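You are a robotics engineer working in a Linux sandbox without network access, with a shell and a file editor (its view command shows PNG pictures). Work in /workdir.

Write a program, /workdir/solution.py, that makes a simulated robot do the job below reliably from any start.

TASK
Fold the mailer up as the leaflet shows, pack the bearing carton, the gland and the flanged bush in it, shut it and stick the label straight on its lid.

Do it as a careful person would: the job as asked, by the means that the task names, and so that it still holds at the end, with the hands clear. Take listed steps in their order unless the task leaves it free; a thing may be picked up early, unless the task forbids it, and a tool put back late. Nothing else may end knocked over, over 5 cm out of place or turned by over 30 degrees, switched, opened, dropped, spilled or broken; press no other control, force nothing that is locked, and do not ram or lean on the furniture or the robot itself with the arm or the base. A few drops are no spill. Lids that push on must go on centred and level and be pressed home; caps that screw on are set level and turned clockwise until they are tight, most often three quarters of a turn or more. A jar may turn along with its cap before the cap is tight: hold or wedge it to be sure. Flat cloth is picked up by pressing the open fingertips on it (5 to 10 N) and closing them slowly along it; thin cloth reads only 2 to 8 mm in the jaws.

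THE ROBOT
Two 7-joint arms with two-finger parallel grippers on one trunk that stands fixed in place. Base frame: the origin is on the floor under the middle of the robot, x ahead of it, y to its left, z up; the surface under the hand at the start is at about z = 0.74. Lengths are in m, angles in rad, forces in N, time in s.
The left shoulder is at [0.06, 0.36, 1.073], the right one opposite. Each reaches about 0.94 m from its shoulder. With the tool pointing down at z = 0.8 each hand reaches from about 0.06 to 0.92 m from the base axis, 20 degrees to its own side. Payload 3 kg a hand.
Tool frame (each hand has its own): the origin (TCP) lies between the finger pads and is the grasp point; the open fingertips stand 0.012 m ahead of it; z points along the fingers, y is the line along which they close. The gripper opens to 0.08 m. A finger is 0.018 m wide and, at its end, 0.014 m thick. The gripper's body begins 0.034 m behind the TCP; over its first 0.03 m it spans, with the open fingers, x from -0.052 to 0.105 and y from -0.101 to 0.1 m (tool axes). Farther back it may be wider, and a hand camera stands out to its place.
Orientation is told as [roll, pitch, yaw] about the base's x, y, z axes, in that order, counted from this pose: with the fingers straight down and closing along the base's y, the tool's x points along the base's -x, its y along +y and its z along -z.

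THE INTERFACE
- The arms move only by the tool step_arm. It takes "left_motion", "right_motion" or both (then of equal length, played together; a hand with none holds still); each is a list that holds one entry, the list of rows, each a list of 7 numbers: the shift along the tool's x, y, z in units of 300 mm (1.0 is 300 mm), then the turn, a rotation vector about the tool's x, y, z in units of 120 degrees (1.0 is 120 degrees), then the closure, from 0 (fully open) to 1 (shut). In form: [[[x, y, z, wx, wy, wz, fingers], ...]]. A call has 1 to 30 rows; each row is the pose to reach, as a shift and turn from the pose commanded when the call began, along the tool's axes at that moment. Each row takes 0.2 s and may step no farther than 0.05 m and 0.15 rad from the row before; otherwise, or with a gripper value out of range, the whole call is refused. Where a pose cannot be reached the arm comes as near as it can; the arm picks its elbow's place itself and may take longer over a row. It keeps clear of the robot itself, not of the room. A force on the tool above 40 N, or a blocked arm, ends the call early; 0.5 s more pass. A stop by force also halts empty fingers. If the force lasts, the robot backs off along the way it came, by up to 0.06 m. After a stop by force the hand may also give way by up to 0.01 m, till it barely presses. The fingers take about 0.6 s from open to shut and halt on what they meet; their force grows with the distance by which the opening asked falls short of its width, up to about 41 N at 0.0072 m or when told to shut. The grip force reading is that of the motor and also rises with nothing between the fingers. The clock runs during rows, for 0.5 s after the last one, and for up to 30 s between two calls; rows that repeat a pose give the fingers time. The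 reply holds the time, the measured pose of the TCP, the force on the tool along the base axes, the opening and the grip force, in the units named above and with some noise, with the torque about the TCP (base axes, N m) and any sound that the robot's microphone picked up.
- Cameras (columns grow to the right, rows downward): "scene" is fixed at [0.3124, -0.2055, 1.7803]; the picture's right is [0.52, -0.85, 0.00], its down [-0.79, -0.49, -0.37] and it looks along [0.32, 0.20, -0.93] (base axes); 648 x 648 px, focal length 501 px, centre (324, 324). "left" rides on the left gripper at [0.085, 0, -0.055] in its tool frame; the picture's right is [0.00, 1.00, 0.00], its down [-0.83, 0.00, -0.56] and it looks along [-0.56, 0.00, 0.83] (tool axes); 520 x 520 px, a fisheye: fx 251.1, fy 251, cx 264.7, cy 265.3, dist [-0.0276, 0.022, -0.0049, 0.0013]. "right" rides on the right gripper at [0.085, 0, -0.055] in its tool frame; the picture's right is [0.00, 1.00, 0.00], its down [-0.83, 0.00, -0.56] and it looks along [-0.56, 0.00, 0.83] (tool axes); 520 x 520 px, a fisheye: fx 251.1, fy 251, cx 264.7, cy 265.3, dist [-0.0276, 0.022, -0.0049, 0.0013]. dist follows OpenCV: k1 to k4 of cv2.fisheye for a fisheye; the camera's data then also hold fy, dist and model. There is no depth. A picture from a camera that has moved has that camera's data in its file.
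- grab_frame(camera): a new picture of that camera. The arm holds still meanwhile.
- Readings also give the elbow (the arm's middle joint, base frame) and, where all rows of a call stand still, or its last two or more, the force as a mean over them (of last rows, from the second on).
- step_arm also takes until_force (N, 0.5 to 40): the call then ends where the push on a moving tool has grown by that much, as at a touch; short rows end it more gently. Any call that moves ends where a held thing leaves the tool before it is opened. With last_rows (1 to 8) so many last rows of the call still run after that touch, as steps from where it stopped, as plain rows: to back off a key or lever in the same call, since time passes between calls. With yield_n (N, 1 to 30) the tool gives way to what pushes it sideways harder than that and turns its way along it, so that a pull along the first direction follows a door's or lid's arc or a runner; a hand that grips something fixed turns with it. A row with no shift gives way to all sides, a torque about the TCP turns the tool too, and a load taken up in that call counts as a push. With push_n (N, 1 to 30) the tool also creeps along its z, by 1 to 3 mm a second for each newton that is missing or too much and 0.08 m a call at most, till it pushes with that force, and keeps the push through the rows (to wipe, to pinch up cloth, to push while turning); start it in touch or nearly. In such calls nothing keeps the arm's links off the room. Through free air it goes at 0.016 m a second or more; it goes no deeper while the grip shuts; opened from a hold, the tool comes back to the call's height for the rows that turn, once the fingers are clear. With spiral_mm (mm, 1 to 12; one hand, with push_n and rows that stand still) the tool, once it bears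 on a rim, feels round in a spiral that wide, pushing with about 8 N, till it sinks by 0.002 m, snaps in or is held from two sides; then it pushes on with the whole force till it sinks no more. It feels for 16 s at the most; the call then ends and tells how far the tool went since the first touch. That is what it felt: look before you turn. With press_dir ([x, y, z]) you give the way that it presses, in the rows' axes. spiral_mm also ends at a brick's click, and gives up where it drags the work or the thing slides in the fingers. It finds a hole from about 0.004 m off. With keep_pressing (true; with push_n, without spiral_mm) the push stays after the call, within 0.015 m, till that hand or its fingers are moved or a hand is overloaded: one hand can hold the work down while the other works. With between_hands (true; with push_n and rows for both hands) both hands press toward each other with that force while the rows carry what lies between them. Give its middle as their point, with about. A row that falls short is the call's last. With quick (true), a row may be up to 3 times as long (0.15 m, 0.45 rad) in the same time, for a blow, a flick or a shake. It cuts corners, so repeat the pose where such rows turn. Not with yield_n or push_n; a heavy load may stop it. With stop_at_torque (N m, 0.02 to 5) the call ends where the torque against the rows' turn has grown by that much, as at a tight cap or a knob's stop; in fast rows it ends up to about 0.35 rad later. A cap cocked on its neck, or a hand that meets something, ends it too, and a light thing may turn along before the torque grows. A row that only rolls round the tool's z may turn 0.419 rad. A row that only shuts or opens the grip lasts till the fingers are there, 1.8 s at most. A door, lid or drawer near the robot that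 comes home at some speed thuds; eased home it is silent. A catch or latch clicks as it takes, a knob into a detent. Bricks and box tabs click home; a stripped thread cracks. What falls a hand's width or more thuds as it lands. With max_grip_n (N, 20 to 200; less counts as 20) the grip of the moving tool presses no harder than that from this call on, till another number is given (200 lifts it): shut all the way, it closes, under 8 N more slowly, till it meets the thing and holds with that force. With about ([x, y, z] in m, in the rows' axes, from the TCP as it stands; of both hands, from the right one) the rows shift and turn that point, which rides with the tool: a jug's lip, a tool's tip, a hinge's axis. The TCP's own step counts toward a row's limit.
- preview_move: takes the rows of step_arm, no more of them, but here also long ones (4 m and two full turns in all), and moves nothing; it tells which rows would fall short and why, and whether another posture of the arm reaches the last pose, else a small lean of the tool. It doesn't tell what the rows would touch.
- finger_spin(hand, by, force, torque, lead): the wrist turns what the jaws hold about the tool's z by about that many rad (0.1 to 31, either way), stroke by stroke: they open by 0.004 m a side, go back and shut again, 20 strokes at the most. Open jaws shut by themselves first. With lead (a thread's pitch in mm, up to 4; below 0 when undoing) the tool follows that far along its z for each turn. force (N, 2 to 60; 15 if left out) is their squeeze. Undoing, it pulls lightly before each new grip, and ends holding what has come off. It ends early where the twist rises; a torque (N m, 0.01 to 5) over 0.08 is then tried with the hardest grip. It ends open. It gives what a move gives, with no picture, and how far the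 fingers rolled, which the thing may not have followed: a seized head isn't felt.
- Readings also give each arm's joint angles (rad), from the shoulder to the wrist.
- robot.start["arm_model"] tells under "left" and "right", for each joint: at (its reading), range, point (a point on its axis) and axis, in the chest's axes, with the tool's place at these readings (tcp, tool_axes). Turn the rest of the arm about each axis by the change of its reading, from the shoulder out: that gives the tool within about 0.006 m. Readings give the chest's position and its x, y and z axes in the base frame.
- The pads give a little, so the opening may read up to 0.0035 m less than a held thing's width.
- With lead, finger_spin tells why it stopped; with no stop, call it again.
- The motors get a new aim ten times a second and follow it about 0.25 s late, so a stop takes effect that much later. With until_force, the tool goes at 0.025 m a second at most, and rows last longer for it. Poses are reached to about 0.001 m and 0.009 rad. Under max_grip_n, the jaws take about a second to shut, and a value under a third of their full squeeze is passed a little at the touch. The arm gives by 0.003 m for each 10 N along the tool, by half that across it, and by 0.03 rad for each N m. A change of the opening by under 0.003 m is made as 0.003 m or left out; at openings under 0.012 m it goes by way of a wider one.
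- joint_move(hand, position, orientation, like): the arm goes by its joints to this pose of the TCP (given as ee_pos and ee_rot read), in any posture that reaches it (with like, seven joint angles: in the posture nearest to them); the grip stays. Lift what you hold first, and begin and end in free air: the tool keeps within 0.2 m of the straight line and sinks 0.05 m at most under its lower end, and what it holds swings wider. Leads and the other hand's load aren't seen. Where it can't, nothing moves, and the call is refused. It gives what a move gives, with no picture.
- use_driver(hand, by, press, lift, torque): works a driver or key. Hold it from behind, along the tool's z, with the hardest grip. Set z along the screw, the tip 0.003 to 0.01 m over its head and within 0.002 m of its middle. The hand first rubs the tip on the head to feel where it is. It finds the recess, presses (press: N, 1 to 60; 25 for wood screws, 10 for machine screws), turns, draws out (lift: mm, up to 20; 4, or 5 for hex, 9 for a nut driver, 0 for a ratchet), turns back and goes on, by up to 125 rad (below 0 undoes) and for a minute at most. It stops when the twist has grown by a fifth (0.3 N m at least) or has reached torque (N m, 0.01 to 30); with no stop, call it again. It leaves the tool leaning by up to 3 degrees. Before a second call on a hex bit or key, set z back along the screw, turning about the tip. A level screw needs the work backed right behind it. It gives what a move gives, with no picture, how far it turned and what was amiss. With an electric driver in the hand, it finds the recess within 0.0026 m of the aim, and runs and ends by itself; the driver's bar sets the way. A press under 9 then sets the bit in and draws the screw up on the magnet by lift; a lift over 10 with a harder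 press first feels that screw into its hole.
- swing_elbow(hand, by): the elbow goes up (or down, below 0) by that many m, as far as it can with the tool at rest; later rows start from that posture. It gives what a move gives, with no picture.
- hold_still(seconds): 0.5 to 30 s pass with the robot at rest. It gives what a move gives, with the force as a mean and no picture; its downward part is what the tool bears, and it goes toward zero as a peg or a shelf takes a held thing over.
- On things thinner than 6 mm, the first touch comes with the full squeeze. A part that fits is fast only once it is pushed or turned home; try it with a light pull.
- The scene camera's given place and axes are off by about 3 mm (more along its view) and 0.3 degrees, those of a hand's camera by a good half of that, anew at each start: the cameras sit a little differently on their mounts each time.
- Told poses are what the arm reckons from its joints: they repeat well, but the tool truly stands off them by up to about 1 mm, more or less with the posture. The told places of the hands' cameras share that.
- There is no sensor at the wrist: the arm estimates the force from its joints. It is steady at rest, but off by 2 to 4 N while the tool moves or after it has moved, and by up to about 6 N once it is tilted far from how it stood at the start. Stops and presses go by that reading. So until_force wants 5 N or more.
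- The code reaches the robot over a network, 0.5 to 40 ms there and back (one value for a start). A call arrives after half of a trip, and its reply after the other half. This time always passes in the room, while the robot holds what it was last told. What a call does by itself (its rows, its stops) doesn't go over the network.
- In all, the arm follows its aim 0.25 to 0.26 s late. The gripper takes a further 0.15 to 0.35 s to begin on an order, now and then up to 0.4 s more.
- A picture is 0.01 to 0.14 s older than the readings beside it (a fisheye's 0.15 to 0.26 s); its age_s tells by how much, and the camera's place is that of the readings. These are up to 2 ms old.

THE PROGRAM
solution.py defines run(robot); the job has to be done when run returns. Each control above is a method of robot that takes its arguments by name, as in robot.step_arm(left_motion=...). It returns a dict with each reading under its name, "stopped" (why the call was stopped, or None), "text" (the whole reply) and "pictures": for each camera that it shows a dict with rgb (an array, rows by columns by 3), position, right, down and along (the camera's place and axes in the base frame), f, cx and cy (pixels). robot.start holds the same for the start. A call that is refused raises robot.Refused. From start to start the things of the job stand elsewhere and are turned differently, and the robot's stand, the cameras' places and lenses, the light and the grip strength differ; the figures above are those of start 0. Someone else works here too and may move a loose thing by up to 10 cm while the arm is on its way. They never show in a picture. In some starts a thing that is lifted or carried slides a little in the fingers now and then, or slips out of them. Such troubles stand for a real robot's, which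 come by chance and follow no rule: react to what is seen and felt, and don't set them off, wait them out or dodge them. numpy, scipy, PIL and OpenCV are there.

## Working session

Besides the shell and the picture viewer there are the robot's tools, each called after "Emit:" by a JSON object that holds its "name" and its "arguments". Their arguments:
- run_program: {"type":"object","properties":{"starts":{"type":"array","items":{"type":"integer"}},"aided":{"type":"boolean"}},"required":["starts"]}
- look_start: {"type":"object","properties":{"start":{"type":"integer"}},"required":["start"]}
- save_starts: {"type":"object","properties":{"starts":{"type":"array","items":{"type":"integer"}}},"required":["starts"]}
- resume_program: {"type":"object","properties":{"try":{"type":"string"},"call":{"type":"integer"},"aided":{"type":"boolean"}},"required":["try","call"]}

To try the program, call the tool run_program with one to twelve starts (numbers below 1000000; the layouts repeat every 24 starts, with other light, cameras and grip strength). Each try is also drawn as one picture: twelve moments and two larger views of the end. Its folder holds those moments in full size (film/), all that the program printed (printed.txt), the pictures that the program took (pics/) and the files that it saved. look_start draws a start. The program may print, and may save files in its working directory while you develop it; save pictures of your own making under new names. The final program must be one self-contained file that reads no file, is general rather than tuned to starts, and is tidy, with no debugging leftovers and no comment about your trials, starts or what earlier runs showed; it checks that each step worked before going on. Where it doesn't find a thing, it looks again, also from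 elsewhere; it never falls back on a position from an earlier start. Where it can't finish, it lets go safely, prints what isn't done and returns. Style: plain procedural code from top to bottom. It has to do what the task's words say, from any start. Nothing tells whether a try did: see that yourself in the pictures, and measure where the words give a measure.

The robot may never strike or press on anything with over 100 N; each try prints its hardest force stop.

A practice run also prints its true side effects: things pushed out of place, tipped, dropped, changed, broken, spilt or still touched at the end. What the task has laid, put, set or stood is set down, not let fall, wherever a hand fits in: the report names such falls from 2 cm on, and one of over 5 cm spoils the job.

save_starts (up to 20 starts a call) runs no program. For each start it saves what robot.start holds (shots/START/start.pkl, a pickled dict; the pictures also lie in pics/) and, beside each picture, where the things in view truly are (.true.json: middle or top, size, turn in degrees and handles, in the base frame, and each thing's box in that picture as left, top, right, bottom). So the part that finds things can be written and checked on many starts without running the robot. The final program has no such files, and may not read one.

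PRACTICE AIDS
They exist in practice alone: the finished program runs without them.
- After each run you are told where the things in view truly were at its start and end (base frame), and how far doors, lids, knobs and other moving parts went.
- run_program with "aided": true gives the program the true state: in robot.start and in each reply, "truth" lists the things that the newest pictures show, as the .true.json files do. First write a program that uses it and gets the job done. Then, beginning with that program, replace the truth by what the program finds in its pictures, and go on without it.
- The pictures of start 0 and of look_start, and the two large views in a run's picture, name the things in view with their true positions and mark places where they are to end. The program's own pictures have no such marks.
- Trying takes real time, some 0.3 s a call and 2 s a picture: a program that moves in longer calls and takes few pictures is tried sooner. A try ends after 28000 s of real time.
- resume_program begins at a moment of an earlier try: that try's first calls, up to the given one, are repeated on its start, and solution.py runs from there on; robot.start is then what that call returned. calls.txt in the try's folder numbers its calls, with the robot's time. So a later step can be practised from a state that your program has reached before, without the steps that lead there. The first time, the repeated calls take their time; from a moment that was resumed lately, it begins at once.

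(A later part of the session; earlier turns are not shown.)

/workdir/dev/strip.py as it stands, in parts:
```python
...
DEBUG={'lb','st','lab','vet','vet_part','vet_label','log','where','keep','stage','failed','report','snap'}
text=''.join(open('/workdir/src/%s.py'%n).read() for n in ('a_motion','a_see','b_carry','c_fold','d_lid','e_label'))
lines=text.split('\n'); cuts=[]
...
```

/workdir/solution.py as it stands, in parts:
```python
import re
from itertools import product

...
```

```bash
cd /workdir && sed -n 681,1279p solution.py
```

```text
TURN_POINT = np.array([0.0, 55.0, 0.0])     # middle of the smallest circle round the blank
TRUNK_EDGE = 0.17
PART_RADIUS = {'bearing carton': 36, 'gland': 21, 'flanged bush': 19}
PART_WIDTH = {'bearing carton': 50, 'gland': 36, 'flanged bush': 38}
PART_PERIOD = {'bearing carton': 90, 'gland': 60, 'flanged bush': 30}
GRASP_HEIGHT = 7.0
HAND_BODY = np.array([*product((-25, 25), (-101, -50, 0, 50, 101), [0]), *product((-55, 70, 110), (-22, 22), [0])])   # the camera is toward +x
UPRIGHT_REACH = 0.782
SLIDE_HEIGHT = 1.4
CORNERS = list(product((1, -1), ('front', 'back', 'notch'), (0, 90, 180, 270)))     # the side, the corner and the camera's heading
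OPPOSITE_CORNERS = [(i, j) for (i, a), (j, b) in product(enumerate(CORNERS), repeat=2)
                    if a[0] != b[0] and {a[1], b[1]} in ({'front', 'back'}, {'notch'})]


def edge_frame():
    """Where the front wall stands out over the table's edge, as far as the robot's stand leaves room for a finger."""
    return S['edge'] + 0.1235 - np.clip(S['edge'] - TRUNK_EDGE - 0.02, 0.008, 0.018), 0.09, -90.0


def at_edge(frame, goal):
    """Whether a finger fits between the table's edge and the robot's stand under the front wall."""
    x = place(frame, (PINCH_X, -123.5, 0))[0]
    return max(TRUNK_EDGE + 0.018, S['edge'] - 0.03) < x < S['edge'] - 0.007 and apart(frame, goal) < 25


def work_frame():
    """Where the blank is folded: front wall toward the robot, clear of the leaflet, with room for a hand beside the feeder."""
    hand_room = [(x, y, 0) for x in (260, 310, 360) for y in range(-140, 141, 35)]

    def cost(spot):
        room = free_room(place(spot, np.vstack([OUTLINE, hand_room])))
        return 20 * max(0, 16 - room) + 5000 * max(0, max(0.45, S['edge'] + 0.115) - spot[0]) + 1000 * abs(spot[0] - 0.48) + 700 * spot[1]
    return min([(x, y, -90.0) for x in np.arange(0.34, 0.64, 0.005) for y in np.arange(0.09, 0.28, 0.01)], key=cost)


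def frames_between(a, b):
    """Frames from a (left out) to b, in short steps, turning about the blank's middle."""
    p, q = place(a, TURN_POINT), place(b, TURN_POINT)
    count = int(max(1, np.ceil(np.linalg.norm(q - p) / 0.015), np.ceil(abs(b[2] - a[2]) / 4)))
    return [about_middle(p + t * (q - p), a[2] + t * (b[2] - a[2])) for t in np.arange(1, count + 1) / count]


def near(frame, other):
    """The frame, with its yaw counted within half a turn of the other's."""
    return frame[0], frame[1], other[2] + wrap(frame[2] - other[2])


def way_to_work(frame):
    """Sideways first, and then away from the robot, so as to pass the leaflet."""
    beside = near((frame[0], *S['work'][1:]), frame)
    return frames_between(frame, beside) + frames_between(beside, near(S['work'], frame))


def about_middle(middle, yaw):
    return (*(middle[:2] - (turn(UP, yaw) @ TURN_POINT)[:2] / 1000), yaw)


def on_table(frame, overhang):
    """The frame, moved back so that the blank overhangs the table's edge by no more than that: a whole flap would droop and catch."""
    return (frame[0] + max(0, S['edge'] - overhang - place(frame, OUTLINE)[:, 0].min()), *frame[1:])


def corner_point(side, corner, camera, play_mm):
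    """The shut fingertips in an inside corner of the blank: beside the front ear or the back ear, or in the notch beside the lid."""
    wide, deep = (HALF_FINGER, THICK_FINGER) if camera % 180 == 0 else (THICK_FINGER, HALF_FINGER)
    x, y = {'front': (150.2 + wide + play_mm, -59 - deep - play_mm), 'back': (150.2 + wide + play_mm, 59 + deep + play_mm),
            'notch': (93.5 + 2 * deep + wide + 2 * play_mm, 120 + deep + play_mm)}[corner]
    return np.array([side * x, y, 0])


def corner_pose(frame, hand, corner, play_mm=1.0, z=0.0):
    """A hand in a corner, leaning toward its shoulder where it would not reach that far upright."""
    point = corner_point(*corner, play_mm)
    reach, azimuth = from_shoulder(hand, place(frame, point))
    askew = wrap(azimuth - frame[2], 90)
    out, lean = azimuth + 180 - frame[2] - askew, np.clip((reach - UPRIGHT_REACH) / 0.0031 / cos(askew), 0, 23)
    low_edge = sin(lean) * (HALF_FINGER * abs(cos(out - corner[2])) + THICK_FINGER * abs(sin(out - corner[2])))
    return tip_pose(frame, point + UP * (z + low_edge), corner[2], out, lean)


def strokes_of(way):
    """Cuts a way into strokes (frames, the hands' opposite corners), each as long as one hold allows, and tells how awkward they are."""
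    hands = np.array([[corner_point(*corner, 4), *(corner_point(*corner, 8) + HAND_BODY @ turn(UP, corner[2]).T)] for corner in CORNERS])
    points = np.array([place(frame, hands) for frame in way])
    tips, roomy = points[:, :, 0].T, S['room'][map_cells(points)].min(axis=2).T > 11
    yaws = np.array([[frame[2] + camera + 180 for frame in way] for *_, camera in CORNERS])
    picks = dict(zip(HANDS, np.array(OPPOSITE_CORNERS).T))
    strains, elbow_room = 0, 0
    for hand, own in picks.items():
        reach, azimuth = from_shoulder(hand, tips)
        possible = roomy & (np.abs(wrap(yaws - yaw_middle(hand, tips))) < 145) & (reach > 0.325) & (reach < UPRIGHT_REACH + 0.05)
        strains += np.where(possible, np.abs(wrap(yaws)) / 900 + 60 * np.maximum(0, reach - UPRIGHT_REACH), np.inf)[own]
        other = picks[OTHER[hand]]
        elbow_room = np.maximum(elbow_room, reach[other] * sin(azimuth[other] - azimuth[own]) * SIDE[hand])
    strains += np.where(elbow_room > 0.13, 30 * np.maximum(0, 0.2 - elbow_room), np.inf)
    strokes, cost, at = [], 0.0, 0
    while at < len(way) - 1:
        totals = np.cumsum(strains[:, at:], axis=1)
        count = np.isfinite(totals).sum(axis=1).max()
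        if count < 2:
            return strokes, np.inf
        best = totals[:, count - 1].argmin()
        strokes.append((way[at:at + count], {hand: CORNERS[own[best]] for hand, own in picks.items()}))
        cost, at = cost + 6 + totals[best, count - 1], at + count - 1
    return strokes, cost


def ways_between(start, goal):
    """Ways that slide, turn and slide the blank to the goal, each with how far it lets the blank overhang."""
    twist = wrap(goal[2] - start[2])
    if apart(start, goal) < 45:
        return [([start] + frames_between(start, near(goal, start)), 0)]
    twists, ways = [twist, twist - np.copysign(360, twist)][:1 + (abs(twist) > 140)], []
    for twist, overhang, aside, share in product(twists, (0, 0.016, 0.032), (-0.18, -0.13, -0.08, -0.04, 0, 0.04, 0.08), (0, 0.3, 0.6)):
        spot, end = place(goal, TURN_POINT) + (0, aside, 0), (*goal[:2], start[2] + twist)
        stops = [start] + [on_table(frame, overhang) for frame in (about_middle(spot, start[2] + share * twist), about_middle(spot, end[2]), end)]
        way = [start] + [on_table(frame, overhang) for a, b in zip(stops, stops[1:]) for frame in frames_between(a, b)]
        way = [start] + [frame for a, b in zip(way, way[1:] + [end]) for frame in (frames_between(a, b) if apart(a, b) > 32 else [b])]
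        ways.append((way, overhang))
    return ways


def plan_slide(start, goal):
    """The strokes along that way to the goal which keeps best clear and in reach."""
    plans = []
    for way, overhang in ways_between(start, goal):
        room = np.array([free_room(place(frame, OUTLINE)) for frame in way])
        tight = np.maximum(0, np.minimum(16, room[0] + 3 * np.arange(len(way))) - room)
        strokes, cost = strokes_of(way)
        plans.append((cost + (tight ** 2).sum() / 5 + 200 * overhang + 30 * max(0, max(frame[1] for frame in way) - goal[1]), strokes))
    cost, strokes = min(plans, key=lambda plan: plan[0])
    check(np.isfinite(cost), 'the hands have no room to slide the mailer')
    return strokes


def slide_stroke(way, hold):
    """Takes the blank along a way, caged by the hands' fingertips, unless it has moved or a fingertip comes down on it."""
    def poses(frames, play_mm, z=SLIDE_HEIGHT):
        return {hand: [corner_pose(frame, hand, hold[hand], play_mm, z) for frame in frames] for hand in HANDS}
    travel_both({hand: corner_pose(way[0], hand, hold[hand], 9, 110) for hand in HANDS})
    if has_moved(*HANDS):
        return
    travel_both({hand: corner_pose(way[0], hand, hold[hand], 9, 40) for hand in HANDS}, 120)
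    stop = play(poses(way[:1], 9, 8), 8) or play(poses(way[:1], 9, 1), 3)
    if not stop and all(measured(hand)[0][2] - S['aim'][hand][0][2] < 0.0012 for hand in HANDS):
        stop = play(poses(way[:1], 1), 3) or play(poses(way[1:], 1), 8, 2.5)
        S['frame'] = min(way, key=lambda frame: sum(np.linalg.norm(corner_pose(frame, hand, hold[hand])[0] - measured(hand)[0]) for hand in HANDS))
        if not stop:
            play(poses(way[-1:], 5), 3)
    move_both({hand: [raised(S['aim'][hand], 60)] for hand in HANDS})
    travel_both({hand: (*look_pose(square_to_robot(S['frame']), hand)[:2], 0) for hand in HANDS}, 130)
    see_mailer(HANDS)


# ---------------------------------------------------------------- the parts

def part_pose(position, z, grasp, gap):
    camera, lean = grasp
    return tip_pose((position[0], position[1], 0), (0, 0, z), camera, camera + 180, lean, gap=gap)


def choose_grasp(name):
    """The heading of the hand's camera, and the lean that a part near the left shoulder calls for."""
    part = S['parts'][name]
    reach, azimuth = from_shoulder('left', part)

    def lean(camera):
        return max(0, 0.335 - reach) / 0.0036 / max(0.1, cos(camera - azimuth - 180))

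    def cost(camera):
        fingers = [part[:2] + heading(camera + side)[:2] * 0.048 for side in (90, -90)]
        near = min([1000 * np.linalg.norm(finger - other[:2]) - PART_RADIUS[key]
                    for finger in fingers for key, other in S['parts'].items() if key != name] + [16])
        return abs(wrap(camera - azimuth - 180)) / 20 + max(0, lean(camera) - 30) - near - min(10, free_room(place((*part[:2], camera), HAND_BODY))) / 2
    camera = min((part[2] + turns for turns in range(0, 360, PART_PERIOD[name])), key=cost)
    return camera, min(38, lean(camera))


def holds_part(name):
    return 20 < opening('left') < PART_WIDTH[name] + 8


def pick_part(name):
    """Takes a part from the table with the left hand, after a last look at it. Returns the grasp."""
    for _ in range(6):
        part, grasp = S['parts'][name], choose_grasp(name)
        travel('left', part_pose(part, 65, grasp, 80), 100)
        seen = see_part(name, take_pictures('left'))
        twist = wrap(seen[2] - part[2], PART_PERIOD[name])
        if np.hypot(seen[0] - part[0], seen[1] - part[1]) > 0.012 or abs(twist) > 12:
            continue
        grasp = (grasp[0] + twist, grasp[1])
        travel('left', part_pose(seen, 26, grasp, 80), 30)
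        if not play({'left': [part_pose(seen, GRASP_HEIGHT, grasp, 80)]}, step=4):
            grip('left', 0, 3, max_grip_n=20)
            if holds_part(name):
                return grasp
            let_go('left', 80)
        move('left', raised(S['aim']['left'], 55))
    raise Trouble('the %s could not be taken' % name)


def parking_spot(way, name):
    """None if the part is out of the blank's way and in easy reach, else the nearest free spot that is."""
    cage = [(x, y, 0) for x in (-175, 175) for y in (-90, 90, 140)]
    hand_room = [(x, y, 0) for x in (-260, -300, -340) for y in (-25, 15)] + [(-215, 85, 0), (-260, 85, 0)]
    swept = np.vstack([place(frame, np.vstack([OUTLINE, cage])) for frame in way] + [place(way[-1], hand_room)])[:, :2]

    def clear(spot, margin):
        return (spot[1] > way[-1][1] + 0.22 and from_shoulder('left', spot)[0] > 0.316 + margin / 1000
                and 1000 * np.linalg.norm(swept - spot, axis=1).min() > PART_RADIUS[name] + margin)
    here = np.array(S['parts'][name][:2])
    if clear(here, 20):
        return None
    spots = [np.array([x, y]) for x in np.arange(S['edge'] + 0.06, 0.82, 0.02) for y in np.arange(0.3, 0.64, 0.02)]
    spots = [spot for spot in spots if free_room(spot) > 50 and free_room(spot + (0.06, 0)) > 50 and from_shoulder('left', spot)[0] < 0.76
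             and all(np.linalg.norm(spot - other[:2]) > 0.085 for key, other in S['parts'].items() if key != name) and clear(spot, 34)]
    if not spots:
        raise Trouble('no free spot for the %s' % name)
    return min(spots, key=lambda spot: np.linalg.norm(spot - here))


def park_part(name, spot):
    before = pick_part(name)
    S['parts'][name] = (*spot, 0.0)
    grasp = (from_shoulder('left', spot)[1] + 180, before[1])
    travel('left', part_pose(spot, GRASP_HEIGHT + 10, grasp, 0), 42)
    if holds_part(name):
        play({'left': [part_pose(spot, GRASP_HEIGHT + 0.3, grasp, 0)]}, step=2.5)
    let_go('left', 80)
    move('left', raised(S['aim']['left'], 60))
    see_part(name, take_pictures('left'))


def clear_the_way(strokes):
    """Puts aside the parts that lie in the blank's way."""
    way = [frame for frames, _ in strokes for frame in frames]
    way += way_to_work(way[-1])
    for _ in range(9):
        spots = [(name, spot) for name in PART_HEIGHT for spot in [parking_spot(way, name)] if spot is not None]
        if not spots:
            return
        travel('right', rest_pose('right'), 200)
        park_part(*spots[0])
    raise Trouble('the parts could not be put aside')


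def bring_to_edge():
    """Slides the blank till its front wall overhangs the table's edge."""
    goal, lag = edge_frame(), 0.002
    for _ in range(10):
        strokes = plan_slide(S['frame'], (goal[0] - lag, *goal[1:]))
        clear_the_way(strokes)
        for way, hold in strokes:
            if at_edge(S['frame'], goal) or apart(S['frame'], way[0]) > 20:
                break
            slide_stroke([near(S['frame'], way[0])] + way[1:], hold)
        if at_edge(S['frame'], goal):
            return
        if apart(S['frame'], goal) < 15:
            lag += (place(S['frame'], (PINCH_X, -123.5, 0)) - place(goal, (PINCH_X, -123.5, 0)))[0]
    raise Trouble('the mailer did not come to the edge')


# ---------------------------------------------------------------- folding

WALL_HINGE, WALL_HEIGHT = 59.0, 64.5
EAR_HINGE, EAR_LENGTH = 94.9, 55.0
SIDE_HINGE = 98.3
PINCH_X, PINCH_ROLL = 76.0, 10.0
PINCH_FORCE = 32
LIFT_DEPTH = 17.0
CLAMP_RADIUS = 34.0


def outward(hand):
    return 90 - 90 * SIDE[hand]


def front_pose(frame, hand, point, tilt, roll, gap, offset=(0, 0, 0), twist=0.0):
    """A hand whose fingers close across the front wall: tilted toward the robot, and rolled to its own side.

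    The offset (mm: outward, toward the lid, along the fingers) names the place in the hand that lies at the point.
    """
    lean = turn(UP, frame[2] + twist) @ turn((1, 0, 0), tilt) @ turn((0, 1, 0), roll * SIDE[hand])
    return place(frame, point) - lean @ (np.multiply(offset, (SIDE[hand], 1, -1))) / 1000, lean @ turn(UP, outward(hand) + 180) @ DOWN_POSE, gap


def front_point(hand, angle, radius, outside=0.0):
    return (SIDE[hand] * PINCH_X, -WALL_HINGE - radius * cos(angle) - outside * sin(angle), MID + radius * sin(angle) - outside * cos(angle))


def pinch_pose(frame, hand, angle=90, radius=52, gap=0, roll=PINCH_ROLL):
< truncated lines 294-309 >
...olds the floor down. A finger lifts the front wall where it overhangs the table, takes it and stands it upright."""
    def pushing(angle, tilt, beyond=-0.5, gap=80, back=0):
        return front_pose(frame, hand, front_point(hand, angle, WALL_HEIGHT + beyond, MID), tilt, 0, gap, (0, -gap / 2, TIP - LIFT_DEPTH + back))

    def pinching(angle):
        return pinch_pose(frame, hand, angle, WALL_HEIGHT + TIP - LIFT_DEPTH, roll=0)
    holder = OTHER[hand]
    start = {holder: floor_pose(frame, 18), hand: pushing(0, 17, 5, back=38)}
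    travel_both({key: raised(pose, 70) for key, pose in start.items()}, 120)
    check(not has_moved(*HANDS), 'the mailer has moved')
    move_both({key: [pose] for key, pose in start.items()})
    move_both({holder: [floor_pose(frame, 6)], hand: [pushing(0, 17, 4, back=22)]}, step=6)
    move_both({holder: [floor_pose(frame, -2.3)], hand: [pushing(0, 17, 3.5)]}, step=2.5)
    move(hand, pushing(0, 17, -1), step=2)
    move(hand, pushing(8, 24, -1), pushing(16, 32, -1), pushing(26, 40), step=4, swing=3)
    move(hand, *[pushing(angle, min(40, 90 - angle)) for angle in (34, 42, 50, 55)], step=6)
    move(hand, *[pushing(55, 35, gap=gap) for gap in range(74, 7, -6)], *[pinching(55)] * 3, max_grip_n=200)
    check(holds_card(hand), 'the front wall was not caught')
    travel(holder, look_pose(S['work'], holder), 130)
    move(hand, *[pinching(angle) for angle in (62, 70, 80, 90)], step=6)


def take_front_wall(hand, radius=52, angle=90):
    """Pinches the front wall, unless the hand has it already. A wall that has sprung back is stood up again."""
    for tries in range(3):
        if holds_card(hand):
            return
        if tries:
            back_off(hand)
            look(hand, {}, {'front wall': 55})
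        frame, now = S['frame'], angle if angle_of('front wall') > 80 else angle_of('front wall')
        travel(hand, pinch_pose(frame, hand, now, 90, 30), 120)
        if not (play({hand: [pinch_pose(frame, hand, now, radius + 6, 30)]}, step=12) or play({hand: [pinch_pose(frame, hand, now, radius, 30)]}, step=2)):
            grip(hand, 0, 3, max_grip_n=PINCH_FORCE)
            move(hand, *[pinch_pose(frame, hand, between, radius) for between in np.linspace(now, angle, 3)[1:]], step=6)
            S['folds']['front wall'] = 90
    check(holds_card(hand), 'the front wall is not in the fingers')


def leave_front_wall(hand):
    let_go(hand, 30)
    above = pinch_pose(S['frame'], hand, 90, 92, 30)
    move(hand, above, (above[0] + 0.05 * heading(S['frame'][2] + outward(hand)) + 0.03 * UP, None, None))


def bring_to_work():
    """Slides the blank to the table's edge, raises its front wall there, and draws it back by that wall to where it is folded."""
    S['work'] = work_frame()
    for _ in range(3):
        bring_to_edge()
        attempt(raise_front_wall, S['frame'], 'right')
        if holds_card('right'):
            break
        travel_both({hand: look_pose(S['frame'], hand) for hand in HANDS}, 200)
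        see_mailer(HANDS, {}, {'front wall': 25})
    check(holds_card('right'), 'the front wall could not be raised')
    radius = WALL_HEIGHT + TIP - LIFT_DEPTH + 0.5
    for _ in range(3):
        take_front_wall('right', radius)
        move('right', *[pinch_pose(frame, 'right', radius=radius, roll=0) for frame in way_to_work(S['frame'])], step=20)
        S['frame'] = S['work']
        look('left', {'front wall': 90}, {'front wall': 55})
        if holds_card('right') and apart(S['frame'], S['work']) < 25:
            return
    raise Trouble('the mailer could not be drawn back from the edge')


def crease_front_wall(frame, hand):
    """The other hand holds the blank down while the front finger sweeps the wall far over, so that it springs back less."""
    def holding(z):
        return tip_pose(frame, (-45, 110, z), 180, 180, 22, -HALF_FINGER, 80)

    def sweep(angle, gap=40, roll=24):
        return front_pose(frame, hand, front_point(hand, angle, 50, MID), 0, roll, gap, (HALF_FINGER, -gap / 2, TIP))
    travel(OTHER[hand], holding(12), 120)
    move(OTHER[hand], holding(-3), step=3)
    move(hand, *[sweep(86, gap, 0) for gap in (12, 12, 12, 24, 40)], *[sweep(angle) for angle in (86, 100, 110, 120, 130, 140, 150, 150, 150)], step=8)
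    move(hand, *[sweep(angle) for angle in (135, 120, 105, 86)], *[pinch_pose(frame, hand, gap=gap) for gap in (24, 12, 0, 0, 0)], step=12, max_grip_n=PINCH_FORCE)


def fold_front_ear(frame, hand):
    """The shut fingers sweep the upright front wall's ear round, nearly onto the wall; it springs back to square."""
    side = SIDE[hand]

    def sweep(angle, z=40):
        ahead = MID + 9.3 * abs(sin(angle)) + 17 * abs(cos(angle))
        point = (side * (EAR_HINGE + 38 * cos(angle) + ahead * sin(angle)), -WALL_HINGE + 38 * sin(angle) - ahead * cos(angle), z)
        return tip_pose(frame, point, outward(hand), outward(hand), 20)
    travel(hand, sweep(-15, 75), 100)
    move(hand, sweep(-15), *[sweep(angle) for angle in range(0, 166, 15)], sweep(172), sweep(176), sweep(176), step=14)
    move(hand, *[sweep(angle) for angle in (160, 140, 120, 100, 80)], sweep(80, 90), step=20)


def back_ear_pose(frame, hand, angle, lean, under=0.0, radius=EAR_LENGTH):
    """The shut fingers' inner side touches the flat back wall's ear at a radius, with the tips `under` mm beyond that."""
    reach = radius * cos(angle) + MID * sin(angle) - under * sin(lean)
    z = MID + radius * sin(angle) - MID * cos(angle) - under * cos(lean)
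    return tip_pose(frame, (SIDE[hand] * (EAR_HINGE + reach), 84, z), outward(hand), outward(hand), lean, HALF_FINGER)


def fold_back_ear(frame, hand):
    """The other hand tips the blank so that the fingers get under the back ear, and they fold it right over."""
    holder = OTHER[hand]
    hold = S['aim'][holder]

    def ear(tip, *pose):
        return tipped(frame, holder, tip, back_ear_pose(frame, hand, *pose))

    def holding(tip):
        return raised(tipped(frame, holder, tip, hold), 0 if angle_of(holder + ' front ear') else EAR_LENGTH * sin(tip))
    travel(hand, ear(8, 0, 33, 0, EAR_LENGTH + 30), 100)
    move(holder, holding(8), swing=3)
    move(hand, ear(8, 0, 33, 17, EAR_LENGTH + 12), ear(8, 0, 33, 17, EAR_LENGTH + 1), step=8)
    steps = [(8, 8, 33, 16), (8, 18, 33, 14), (8, 28, 33, 12), (6, 38, 31, 11), (3, 50, 28, 11), (0, 62, 20, 11)]
    move_both({hand: [ear(*step) for step in steps], holder: [holding(step[0]) for step in steps]}, step=8)
    over = [ear(0, angle, 0, 0, EAR_LENGTH - 11) for angle in (90, 105, 120, 135, 150, 161, 167, 170, 172, 173, 174, 174)]
    move(hand, ear(0, 76, 10, 11), *over, step=12)
    move(hand, *over[4::-1], ear(0, 80, 0, -30), step=20)


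def raise_back_wall(frame, hand):
    """The hand swings the back wall up by its standing ear, and the blank gives a little under the pull.

    The other hand then leans the front wall in, so that its body presses the other back ear down and keeps the back wall up.
    """
    holder, start = OTHER[hand], angle_of('back wall')

    def holding(angle, gap=0):
        hinge = WALL_HINGE - np.interp(angle, (start, start + (68 - start) * 0.3, 68, 96), (0, 11, 13, 2))
        point = (SIDE[hand] * EAR_HINGE, hinge + 41 * cos(angle) - 47 * sin(angle), MID + 41 * sin(angle) + 47 * cos(angle))
        return tip_pose(frame, point, -90, -90, np.interp(angle, (68, 96), (-12, 15)), gap=gap, depth=TIP)
    move(holder, pinch_pose(frame, holder, 78, CLAMP_RADIUS), swing=4)
    travel(hand, raised(holding(start, 44), 35), 110)
    move(hand, holding(start, 44), step=12)
    grip(hand, 0, 3, max_grip_n=20)
    check(holds_card(hand), 'the back ear is not in the fingers')
    move(hand, *[holding(angle) for angle in (*np.arange(start + 4, 96, 4), 96, 96, 94)], step=6)
    clamp = [pinch_pose(frame, holder, angle, CLAMP_RADIUS) for angle in (88, 94.5)]
    move(holder, *clamp, raised(clamp[-1], -5), step=2, swing=1.5)
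    let_go(hand, 30)
    move(hand, raised(S['aim'][hand], 70))


def square_ears(frame, hand):
    """Nudges both standing ears in: one that has swung out over the side would keep it from rising."""
    strokes = [tip_pose(frame, (SIDE[hand] * x, y, 45), -90, -90, lean) for y, lean in ((-18, 0), (14, 20)) for x in (150, 104, 104, 150)]
    travel(hand, strokes[0], 130)
    move(hand, *strokes, step=12)


def side_point(outer, top, inner, radius):
    """A point (outward, up) on the underside of a side's inner wall, for the angles of the side's three creases."""
    angle = outer + top + inner
    return (SIDE_HINGE + 65 * cos(outer) + 6.7 * cos(outer + top) + radius * cos(angle) + MID * sin(angle),
            MID + 65 * sin(outer) + 6.7 * sin(outer + top) + radius * sin(angle) - MID * cos(angle))


def side_pose(frame, hand, point, lean, gap, back, depth=0.0):
    return tip_pose(frame, (SIDE[hand] * point[0], -5, point[1]), -90, outward(hand), lean, back, gap, depth)


def raise_side(frame, hand):
    """The other hand tips the mailer so that a finger gets under the side, and it creases the outer wall upright."""
    holder = OTHER[hand]
    hold = S['aim'][holder]

    def pushing(tip, outer, flex, radius=61):
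        lean = np.clip(72 - outer, -8, 38) + tip * 0.5
        return tipped(frame, holder, tip, side_pose(frame, hand, side_point(outer, flex, flex, radius), lean, 80, -40, 19))
    travel(hand, pushing(7, 0, 0, 85), 130)
    move(holder, tipped(frame, holder, 7, hold), swing=3)
    move(hand, pushing(7, 0, 0, 63), step=8)
    steps = [(7, 2, 2), (4, 6, 6), (0, 14, 8)]
    move_both({hand: [pushing(*step) for step in steps], holder: [tipped(frame, holder, step[0], hold) for step in steps]}, step=7)
    move(hand, *[pushing(0, outer, 8) for outer in (22, 30, 40, 50, 60, 70, 77, 84)], step=11)
    move(hand, *[pushing(0, outer, 2) for outer in (70, 55, 40)], side_pose(frame, hand, (235, 160), 20, 80, -40), step=18)


def loosen_clamp(hand):
    """The clamping fingers open a little, so that the front wall leans out of the way of the side's top."""
    move(hand, *[(*raised(S['aim'][hand], -2)[:2], 8)] * 4, step=2)
    grip(hand, 8, 3, push_n=14, keep_pressing=True)
    S['unsure'].add(hand)


def rolling_pose(frame, hand, angle):
    """The inner finger's back, and then its pad, on the inner wall that has been rolled over by this angle in all."""
    top = min(angle - 98, 98)
    lean = np.interp(angle, (185, 245), (15, -4))
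    point = side_point(90, top, angle - 90 - top, np.interp(angle, (110, 140, 205, 240), (40, 18, 18, 46)))
    gap = 40 if angle < 175 else (SIDE_HINGE + 2 - point[0] + max(0, (point[1] - 66) * sin(lean))) / cos(lean)
    return side_pose(frame, hand, point, lean, gap, gap / 2 + (THICK_FINGER if angle < 180 - lean else 0))


def squeezing_pose(frame, hand, inner, z, gap=None):
    """The inner fingertip low on the inner wall, the outer finger's root on the outer wall's top."""
    width = max(11, (SIDE_HINGE + MID - inner) * cos(7) + (67 - z) * sin(7))
    return side_pose(frame, hand, (inner, z), -7, width if gap is None else gap, width / 2)


def roll_side(frame, hand):
    """The fingers roll the inner wall over the ears, draw its tabs to their slots, and the palm presses them in till they click."""
    def upright(outer):
        return raised(side_pose(frame, hand, side_point(outer, 4, 4, 61), 15, 40, 20 + THICK_FINGER), -20)

    def palm(z):
        return side_pose(frame, hand, (95.5, z - TIP), 0, 24, 0)
    move(hand, *[side_pose(frame, hand, (218, z), 20, 40, 20 + THICK_FINGER) for z in (140, 140, 140, 140, 140, 80)], step=30)
    move(hand, *[upright(outer) for outer in (45, 55, 65, 75, 85, 90)], step=12)
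    move(hand, *[rolling_pose(frame, hand, angle) for angle in (110, 125, 140, 160, 170)], step=8)
    move(hand, *[rolling_pose(frame, hand, angle) for angle in (180, 190, 200, 215, 230, 240, 247)], step=7, max_grip_n=40)
    hold, clicks = S['aim'][OTHER[hand]], S['clicks']
    drawing = [(79, 22), (82, 22), (85, 22.5), (88, 23), (91, 23), (92, 23, 8), (92, 23, 5), (92, 23, 0), (92, 23, 0)]
    for pushing in ([15] * 3, [12] * 18, [11] * 18, [10] * 18):
        stop = play({hand: [squeezing_pose(frame, hand, *at) for at in drawing]}, step=7, max_grip_n=40)
        stop = stop or play({hand: [squeezing_pose(frame, hand, 92, z, 0) for z in (23, 23, *pushing, 22.5)]}, step=2, max_grip_n=20)
        stop = stop or play({hand: [palm(z) for z in (35, 35, 35, 35, 26, 26, 26, 38)]}, step=2)
        if stop:
            play({OTHER[hand]: [hold]}, 3, 2)
        if S['clicks'] > clicks:
            move(hand, palm(38), palm(118))
            return
    raise Trouble('the tabs of the %s side did not click' % hand)


def fold_ears(hand, radius):
    front, back = {hand + ' front ear': 88}, {hand + ' back ear': 88}
    for _ in range(3):
        take_front_wall(OTHER[hand], radius)
        for ear, step in ((' front ear', fold_front_ear), (' back ear', fold_back_ear)):
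            if not angle_of(hand + ear):
                attempt(step, S['frame'], hand)
        look(hand, {**front, **back}, front, back, {}, shift=(0, 110, 0))
        if angle_of(hand + ' front ear') and angle_of(hand + ' back ear'):
            return
    raise Trouble('the %s ears did not fold' % hand)


def fold_back_wall():
    for _ in range(3):
        take_front_wall('right', CLAMP_RADIUS)
        attempt(raise_back_wall, S['frame'], 'left')
        look('left', *[{'back wall': angle} for angle in (88, 65, 45, 25, 0)])
        if angle_of('back wall') > 78:
            return
        check(angle_of('back wall') < 60, 'the back wall stuck halfway')
    raise Trouble('the back wall did not stay up')


def side_angles(hand, *angles):
    return dict(zip((hand + ' outer wall', hand + ' wall top', hand + ' inner wall'), angles))


def fold_side(hand):
    for _ in range(3):
        attempt(raise_side, S['frame'], hand)
        look(hand, side_angles(hand, 42, 2, 2), side_angles(hand, 20, 2, 2), {})
        if angle_of(hand + ' outer wall') > 25:
            break
    else:
        raise Trouble('the %s side did not rise' % hand)
    if hand == 'left':
        loosen_clamp('right')
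    roll_side(S['frame'], hand)
    look(hand, side_angles(hand, 90, 90, 90))


def change_hands(hand, radius, angle=90):
    """One hand takes the front wall over from the other."""
    reset_posture(hand, HOLDING)
    take_front_wall(hand, radius, angle)
    leave_front_wall(OTHER[hand])
    reset_posture(OTHER[hand])
    see_mailer([OTHER[hand]])


def erect():
    """Folds the blank up to an open box. One hand holds the front wall all the time."""
    attempt(crease_front_wall, S['frame'], 'right')
    change_hands('left', 52)
    fold_ears('right', 52)
    change_hands('right', CLAMP_RADIUS)
    fold_ears('left', CLAMP_RADIUS)
    fold_back_wall()
    fold_side('left')
    change_hands('left', 45, 87.5)
    attempt(square_ears, S['frame'], 'right')
    fold_side('right')
    leave_front_wall('left')
```

```bash
cd /workdir && python3 - <<'EOF'
import sys; sys.path.insert(0,'dev'); from ed import *
sub('a_motion','import re\n','''"""Folds the mailer up, packs the three parts in it, shuts it and sticks the label on its lid.

Angles are in degrees. Base positions are in m; points of a frame, heights and gaps are in mm.
A frame is (x, y, yaw) on the table. The mailer's lies in the middle of its floor, with X to its right and Y toward its lid.
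A waypoint is (position, rotation, gap). S holds what has been seen and where the hands were last sent.
"""
import re
''')
EOF
python3 dev/strip.py && cp solution.py bak/c17/solution_v1.py && head -8 solution.py && ls runs | sed 's/.*start//' | sort -n | uniq | tr '\n' ' '
```

```text
undefined set()
unused set()
semicolons []
1589 lines; longest 163
"""Folds the mailer up, packs the three parts in it, shuts it and sticks the label on its lid.

Angles are in degrees. Base positions are in m; points of a frame, heights and gaps are in mm.
A frame is (x, y, yaw) on the table. The mailer's lies in the middle of its floor, with X to its right and Y toward its lid.
A waypoint is (position, rotation, gap). S holds what has been seen and where the hands were last sent.
"""
import re
from itertools import product
4 11 24 25 26 28 29 30 33 34 36 46 48 49 50 51 52 53 54 55 56 57 58 59 60 61 62 63 64 65 66 67 68 69 70 71 72 73 74 75 76 77 78 79 80 81 82 83 91 93 95 105 119 132 144 146 147 148 149 150 151 152 154 155 157 167 
```

Emit:
{"name": "run_program", "arguments": {"starts": [206,207,208,209,210,211,212,213,214,193,201,204]}}

```text
start 206: the program ran to its end; ended at 702 s after 395 calls; force stops 0; side effects: none; picture: runs/155_start206/film.png
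truly, at the start (base frame, m): mailer middle [0.391, -0.04, 0.741], turned -118.0 degrees; bearing carton middle [0.552, 0.185, 0.748], turned -77.0 degrees; mailer inside top [0.395, -0.041, 0.743], turned -118.0 degrees; gland middle [0.311, 0.123, 0.748], turned 106.0 degrees; flanged bush middle [0.355, 0.292, 0.749], turned -26.0 degrees; label middle [0.611, -0.402, 0.815], turned -122.0 degrees; mailer tuck flap middle [0.628, -0.164, 0.741], turned to -0.0 degrees (shut 90.0, open 0.0); mailer lid middle [0.552, -0.124, 0.741], turned to -0.0 degrees (shut 90.0, open 0.0); mailer right lid wing middle [0.5, -0.223, 0.741], turned to 0.0 degrees (shut 90.0, open 0.0); label feeder middle [0.647, -0.425, 0.777], turned -122.0 degrees; mailer left lid wing middle [0.604, -0.026, 0.741], turned to 0.0 degrees (shut 90.0, open 0.0); mailer back wall middle [0.472, -0.082, 0.741], turned to -0.0 degrees (shut 90.0, open 0.0); mailer right back ear middle [0.414, -0.189, 0.741], turned to 0.0 degrees (shut 90.0, open 0.0); leaflet middle [0.864, 0.021, 0.873], turned -85.0 degrees; mailer left back ear middle [0.527, 0.026, 0.741], turned to 0.0 degrees (shut 90.0, open 0.0); mailer left inner wall middle [0.485, 0.139, 0.741], turned to 0.0 degrees (shut 90.0, open 0.0)
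truly, at the end (base frame, m): mailer middle [0.456, 0.101, 0.741], turned -89.0 degrees; label middle [0.458, 0.098, 0.806], turned -89.0 degrees; label feeder middle [0.647, -0.425, 0.777], turned -122.0 degrees; mailer left wall top middle [0.454, 0.196, 0.807], turned to 88.9 degrees (shut 90.0, open 0.0); mailer left outer wall middle [0.454, 0.2, 0.774], turned to 89.6 degrees (shut 90.0, open 0.0); mailer left lid wing middle [0.455, 0.188, 0.78], turned to 90.2 degrees (shut 90.0, open 0.0); mailer left inner wall middle [0.454, 0.192, 0.775], turned to 90.5 degrees (shut 90.0, open 0.0); mailer lid middle [0.457, 0.101, 0.804], turned to 91.5 degrees (shut 90.0, open 0.0); mailer back wall middle [0.514, 0.102, 0.774], turned to 90.8 degrees (shut 90.0, open 0.0); mailer tuck flap middle [0.4, 0.1, 0.773], turned to 88.1 degrees (shut 90.0, open 0.0); mailer front wall middle [0.397, 0.1, 0.774], turned to 89.4 degrees (shut 90.0, open 0.0)
truly, parts that move: mailer tuck flap turns from 90 (shut) to 0 (open) degrees: -0 at the start, -0 to 109 on the way, 88.1 at the end; mailer lid turns from 90 (shut) to 0 (open) degrees: -0 at the start, -2.1 to 91.5 on the way, 91.5 at the end; mailer right lid wing turns from 90 (shut) to 0 (open) degrees: 0 at the start, 0 to 172 on the way, 103.2 at the end; mailer left lid wing turns from 90 (shut) to 0 (open) degrees: 0 at the start, -0.2 to 172 on the way, 90.2 at the end; mailer back wall turns from 90 (shut) to 0 (open) degrees: -0 at the start, -0 to 92.3 on the way, 90.8 at the end; mailer right back ear turns from 90 (shut) to 0 (open) degrees: 0 at the start, 0 to 172 on the way, 89.5 at the end; mailer left back ear turns from 90 (shut) to 0 (open) degrees: 0 at the start, 0 to 172 on the way, 89.5 at the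 end; mailer left inner wall turns from 90 (shut) to 0 (open) degrees: 0 at the start, 0 to 109.1 on the way, 90.5 at the end
The mailer is folded, packed, shut and labelled.

start 207: the program ran to its end; ended at 722 s after 403 calls; force stops 0; side effects: none; picture: runs/155_start207/film.png
truly, at the start (base frame, m): mailer middle [0.616, -0.158, 0.741], turned -120.0 degrees; bearing carton middle [0.627, 0.274, 0.748], turned -152.0 degrees; mailer inside top [0.619, -0.16, 0.743], turned -120.0 degrees; gland middle [0.492, 0.073, 0.748], turned -59.0 degrees; flanged bush middle [0.495, 0.246, 0.749], turned -118.0 degrees; label middle [0.556, -0.551, 0.815], turned -108.0 degrees; mailer right outer wall middle [0.551, -0.272, 0.741], turned to -0.0 degrees (shut 90.0, open 0.0); mailer right wall top middle [0.533, -0.303, 0.741], turned to 0.0 degrees (shut 90.0, open 0.0); mailer right back ear middle [0.634, -0.308, 0.741], turned to 0.0 degrees (shut 90.0, open 0.0); mailer right inner wall middle [0.515, -0.334, 0.741], turned to 0.0 degrees (shut 90.0, open 0.0); mailer right front ear middle [0.477, -0.219, 0.741], turned to -0.0 degrees (shut 90.0, open 0.0); mailer back wall middle [0.695, -0.204, 0.741], turned to -0.0 degrees (shut 90.0, open 0.0); mailer left inner wall middle [0.716, 0.017, 0.741], turned to 0.0 degrees (shut 90.0, open 0.0); mailer front wall middle [0.537, -0.113, 0.741], turned to 0.0 degrees (shut 90.0, open 0.0); mailer left front ear middle [0.598, -0.008, 0.741], turned to -0.0 degrees (shut 90.0, open 0.0); mailer right lid wing middle [0.718, -0.345, 0.741], turned to 0.0 degrees (shut 90.0, open 0.0)
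truly, at the end (base frame, m): mailer middle [0.524, 0.091, 0.741], turned -90.0 degrees; label middle [0.525, 0.088, 0.806], turned -91.0 degrees; label feeder middle [0.597, -0.564, 0.777], turned -108.0 degrees; mailer left wall top middle [0.524, 0.186, 0.807], turned to 89.0 degrees (shut 90.0, open 0.0); mailer left outer wall middle [0.524, 0.19, 0.774], turned to 89.6 degrees (shut 90.0, open 0.0); mailer left inner wall middle [0.524, 0.183, 0.775], turned to 90.4 degrees (shut 90.0, open 0.0); mailer left lid wing middle [0.525, 0.177, 0.78], turned to 92.1 degrees (shut 90.0, open 0.0); mailer lid middle [0.525, 0.091, 0.804], turned to 91.5 degrees (shut 90.0, open 0.0); mailer front wall middle [0.465, 0.091, 0.774], turned to 89.3 degrees (shut 90.0, open 0.0); mailer tuck flap middle [0.468, 0.091, 0.773], turned to 88.1 degrees (shut 90.0, open 0.0); mailer back wall middle [0.583, 0.091, 0.774], turned to 90.8 degrees (shut 90.0, open 0.0)
truly, parts that move: mailer right outer wall turns from 90 (shut) to 0 (open) degrees: -0 at the start, -0 to 90.4 on the way, 89.6 at the end; mailer right wall top turns from 90 (shut) to 0 (open) degrees: 0 at the start, 0 to 98.2 on the way, 88 at the end; mailer right back ear turns from 90 (shut) to 0 (open) degrees: 0 at the start, 0 to 172 on the way, 89.5 at the end; mailer right inner wall turns from 90 (shut) to 0 (open) degrees: 0 at the start, 0 to 109.5 on the way, 91.4 at the end; mailer right front ear turns from 90 (shut) to 0 (open) degrees: -0 at the start, -13.3 to 168.7 on the way, 89.5 at the end; mailer back wall turns from 90 (shut) to 0 (open) degrees: -0 at the start, -0.1 to 91.2 on the way, 90.8 at the end; mailer left inner wall turns from 90 (shut) to 0 (open) degrees: 0 at the start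, 0 to 110.4 on the way, 90.4 at the end; mailer front wall turns from 90 (shut) to 0 (open) degrees: 0 at the start, 0 to 141.5 on the way, 89.3 at the end
The mailer is folded, packed, shut and labelled.

start 208: the program ran to its end; ended at 722 s after 397 calls; force stops 0; side effects: none; picture: runs/155_start208/film.png
truly, at the start (base frame, m): mailer middle [0.585, 0.023, 0.741], turned -166.0 degrees; bearing carton middle [0.529, 0.24, 0.748], turned -71.0 degrees; mailer inside top [0.586, 0.019, 0.743], turned -166.0 degrees; gland middle [0.585, 0.338, 0.748], turned 93.0 degrees; flanged bush middle [0.632, 0.193, 0.749], turned -24.0 degrees; label middle [0.664, -0.382, 0.815], turned -69.0 degrees; mailer right lid wing middle [0.521, -0.18, 0.741], turned to 0.0 degrees (shut 90.0, open 0.0); mailer right back ear middle [0.489, -0.094, 0.741], turned to 0.0 degrees (shut 90.0, open 0.0); mailer lid middle [0.629, -0.153, 0.741], turned to -0.0 degrees (shut 90.0, open 0.0); mailer back wall middle [0.607, -0.066, 0.741], turned to -0.0 degrees (shut 90.0, open 0.0); mailer tuck flap middle [0.65, -0.237, 0.741], turned to -0.0 degrees (shut 90.0, open 0.0); mailer right outer wall middle [0.458, -0.009, 0.741], turned to -0.0 degrees (shut 90.0, open 0.0); mailer right wall top middle [0.423, -0.017, 0.741], turned to 0.0 degrees (shut 90.0, open 0.0); mailer right inner wall middle [0.389, -0.026, 0.741], turned to 0.0 degrees (shut 90.0, open 0.0); mailer left lid wing middle [0.737, -0.127, 0.741], turned to 0.0 degrees (shut 90.0, open 0.0); label feeder middle [0.704, -0.366, 0.777], turned -69.0 degrees
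truly, at the end (base frame, m): mailer middle [0.483, 0.089, 0.741], turned -91.0 degrees; label middle [0.485, 0.086, 0.806], turned -92.0 degrees; mailer left wall top middle [0.484, 0.184, 0.807], turned to 89.3 degrees (shut 90.0, open 0.0); label feeder middle [0.704, -0.366, 0.777], turned -69.0 degrees; mailer left outer wall middle [0.484, 0.188, 0.774], turned to 89.6 degrees (shut 90.0, open 0.0); mailer left inner wall middle [0.484, 0.181, 0.775], turned to 90.1 degrees (shut 90.0, open 0.0); mailer left lid wing middle [0.485, 0.176, 0.78], turned to 91.0 degrees (shut 90.0, open 0.0); mailer lid middle [0.483, 0.089, 0.804], turned to 91.5 degrees (shut 90.0, open 0.0); mailer front wall middle [0.423, 0.09, 0.774], turned to 89.4 degrees (shut 90.0, open 0.0); mailer tuck flap middle [0.427, 0.09, 0.773], turned to 88.1 degrees (shut 90.0, open 0.0); mailer back wall middle [0.541, 0.088, 0.774], turned to 90.8 degrees (shut 90.0, open 0.0)
truly, parts that move: mailer right lid wing turns from 90 (shut) to 0 (open) degrees: 0 at the start, 0 to 172 on the way, 103.2 at the end; mailer right back ear turns from 90 (shut) to 0 (open) degrees: 0 at the start, 0 to 172 on the way, 89.5 at the end; mailer lid turns from 90 (shut) to 0 (open) degrees: -0 at the start, -2.1 to 91.5 on the way, 91.5 at the end; mailer back wall turns from 90 (shut) to 0 (open) degrees: -0 at the start, -0 to 91.2 on the way, 90.8 at the end; mailer tuck flap turns from 90 (shut) to 0 (open) degrees: -0 at the start, -0 to 110.2 on the way, 88.1 at the end; mailer right outer wall turns from 90 (shut) to 0 (open) degrees: -0 at the start, -0 to 90.4 on the way, 89.6 at the end; mailer right wall top turns from 90 (shut) to 0 (open) degrees: 0 at the start, 0 to 99.1 on the way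, 88.2 at the end; mailer right inner wall turns from 90 (shut) to 0 (open) degrees: 0 at the start, 0 to 106.1 on the way, 91.1 at the end
The mailer is folded, packed, shut and labelled.

start 209: the program ran to its end; ended at 723 s after 412 calls; force stops 0; side effects: none; picture: runs/155_start209/film.png
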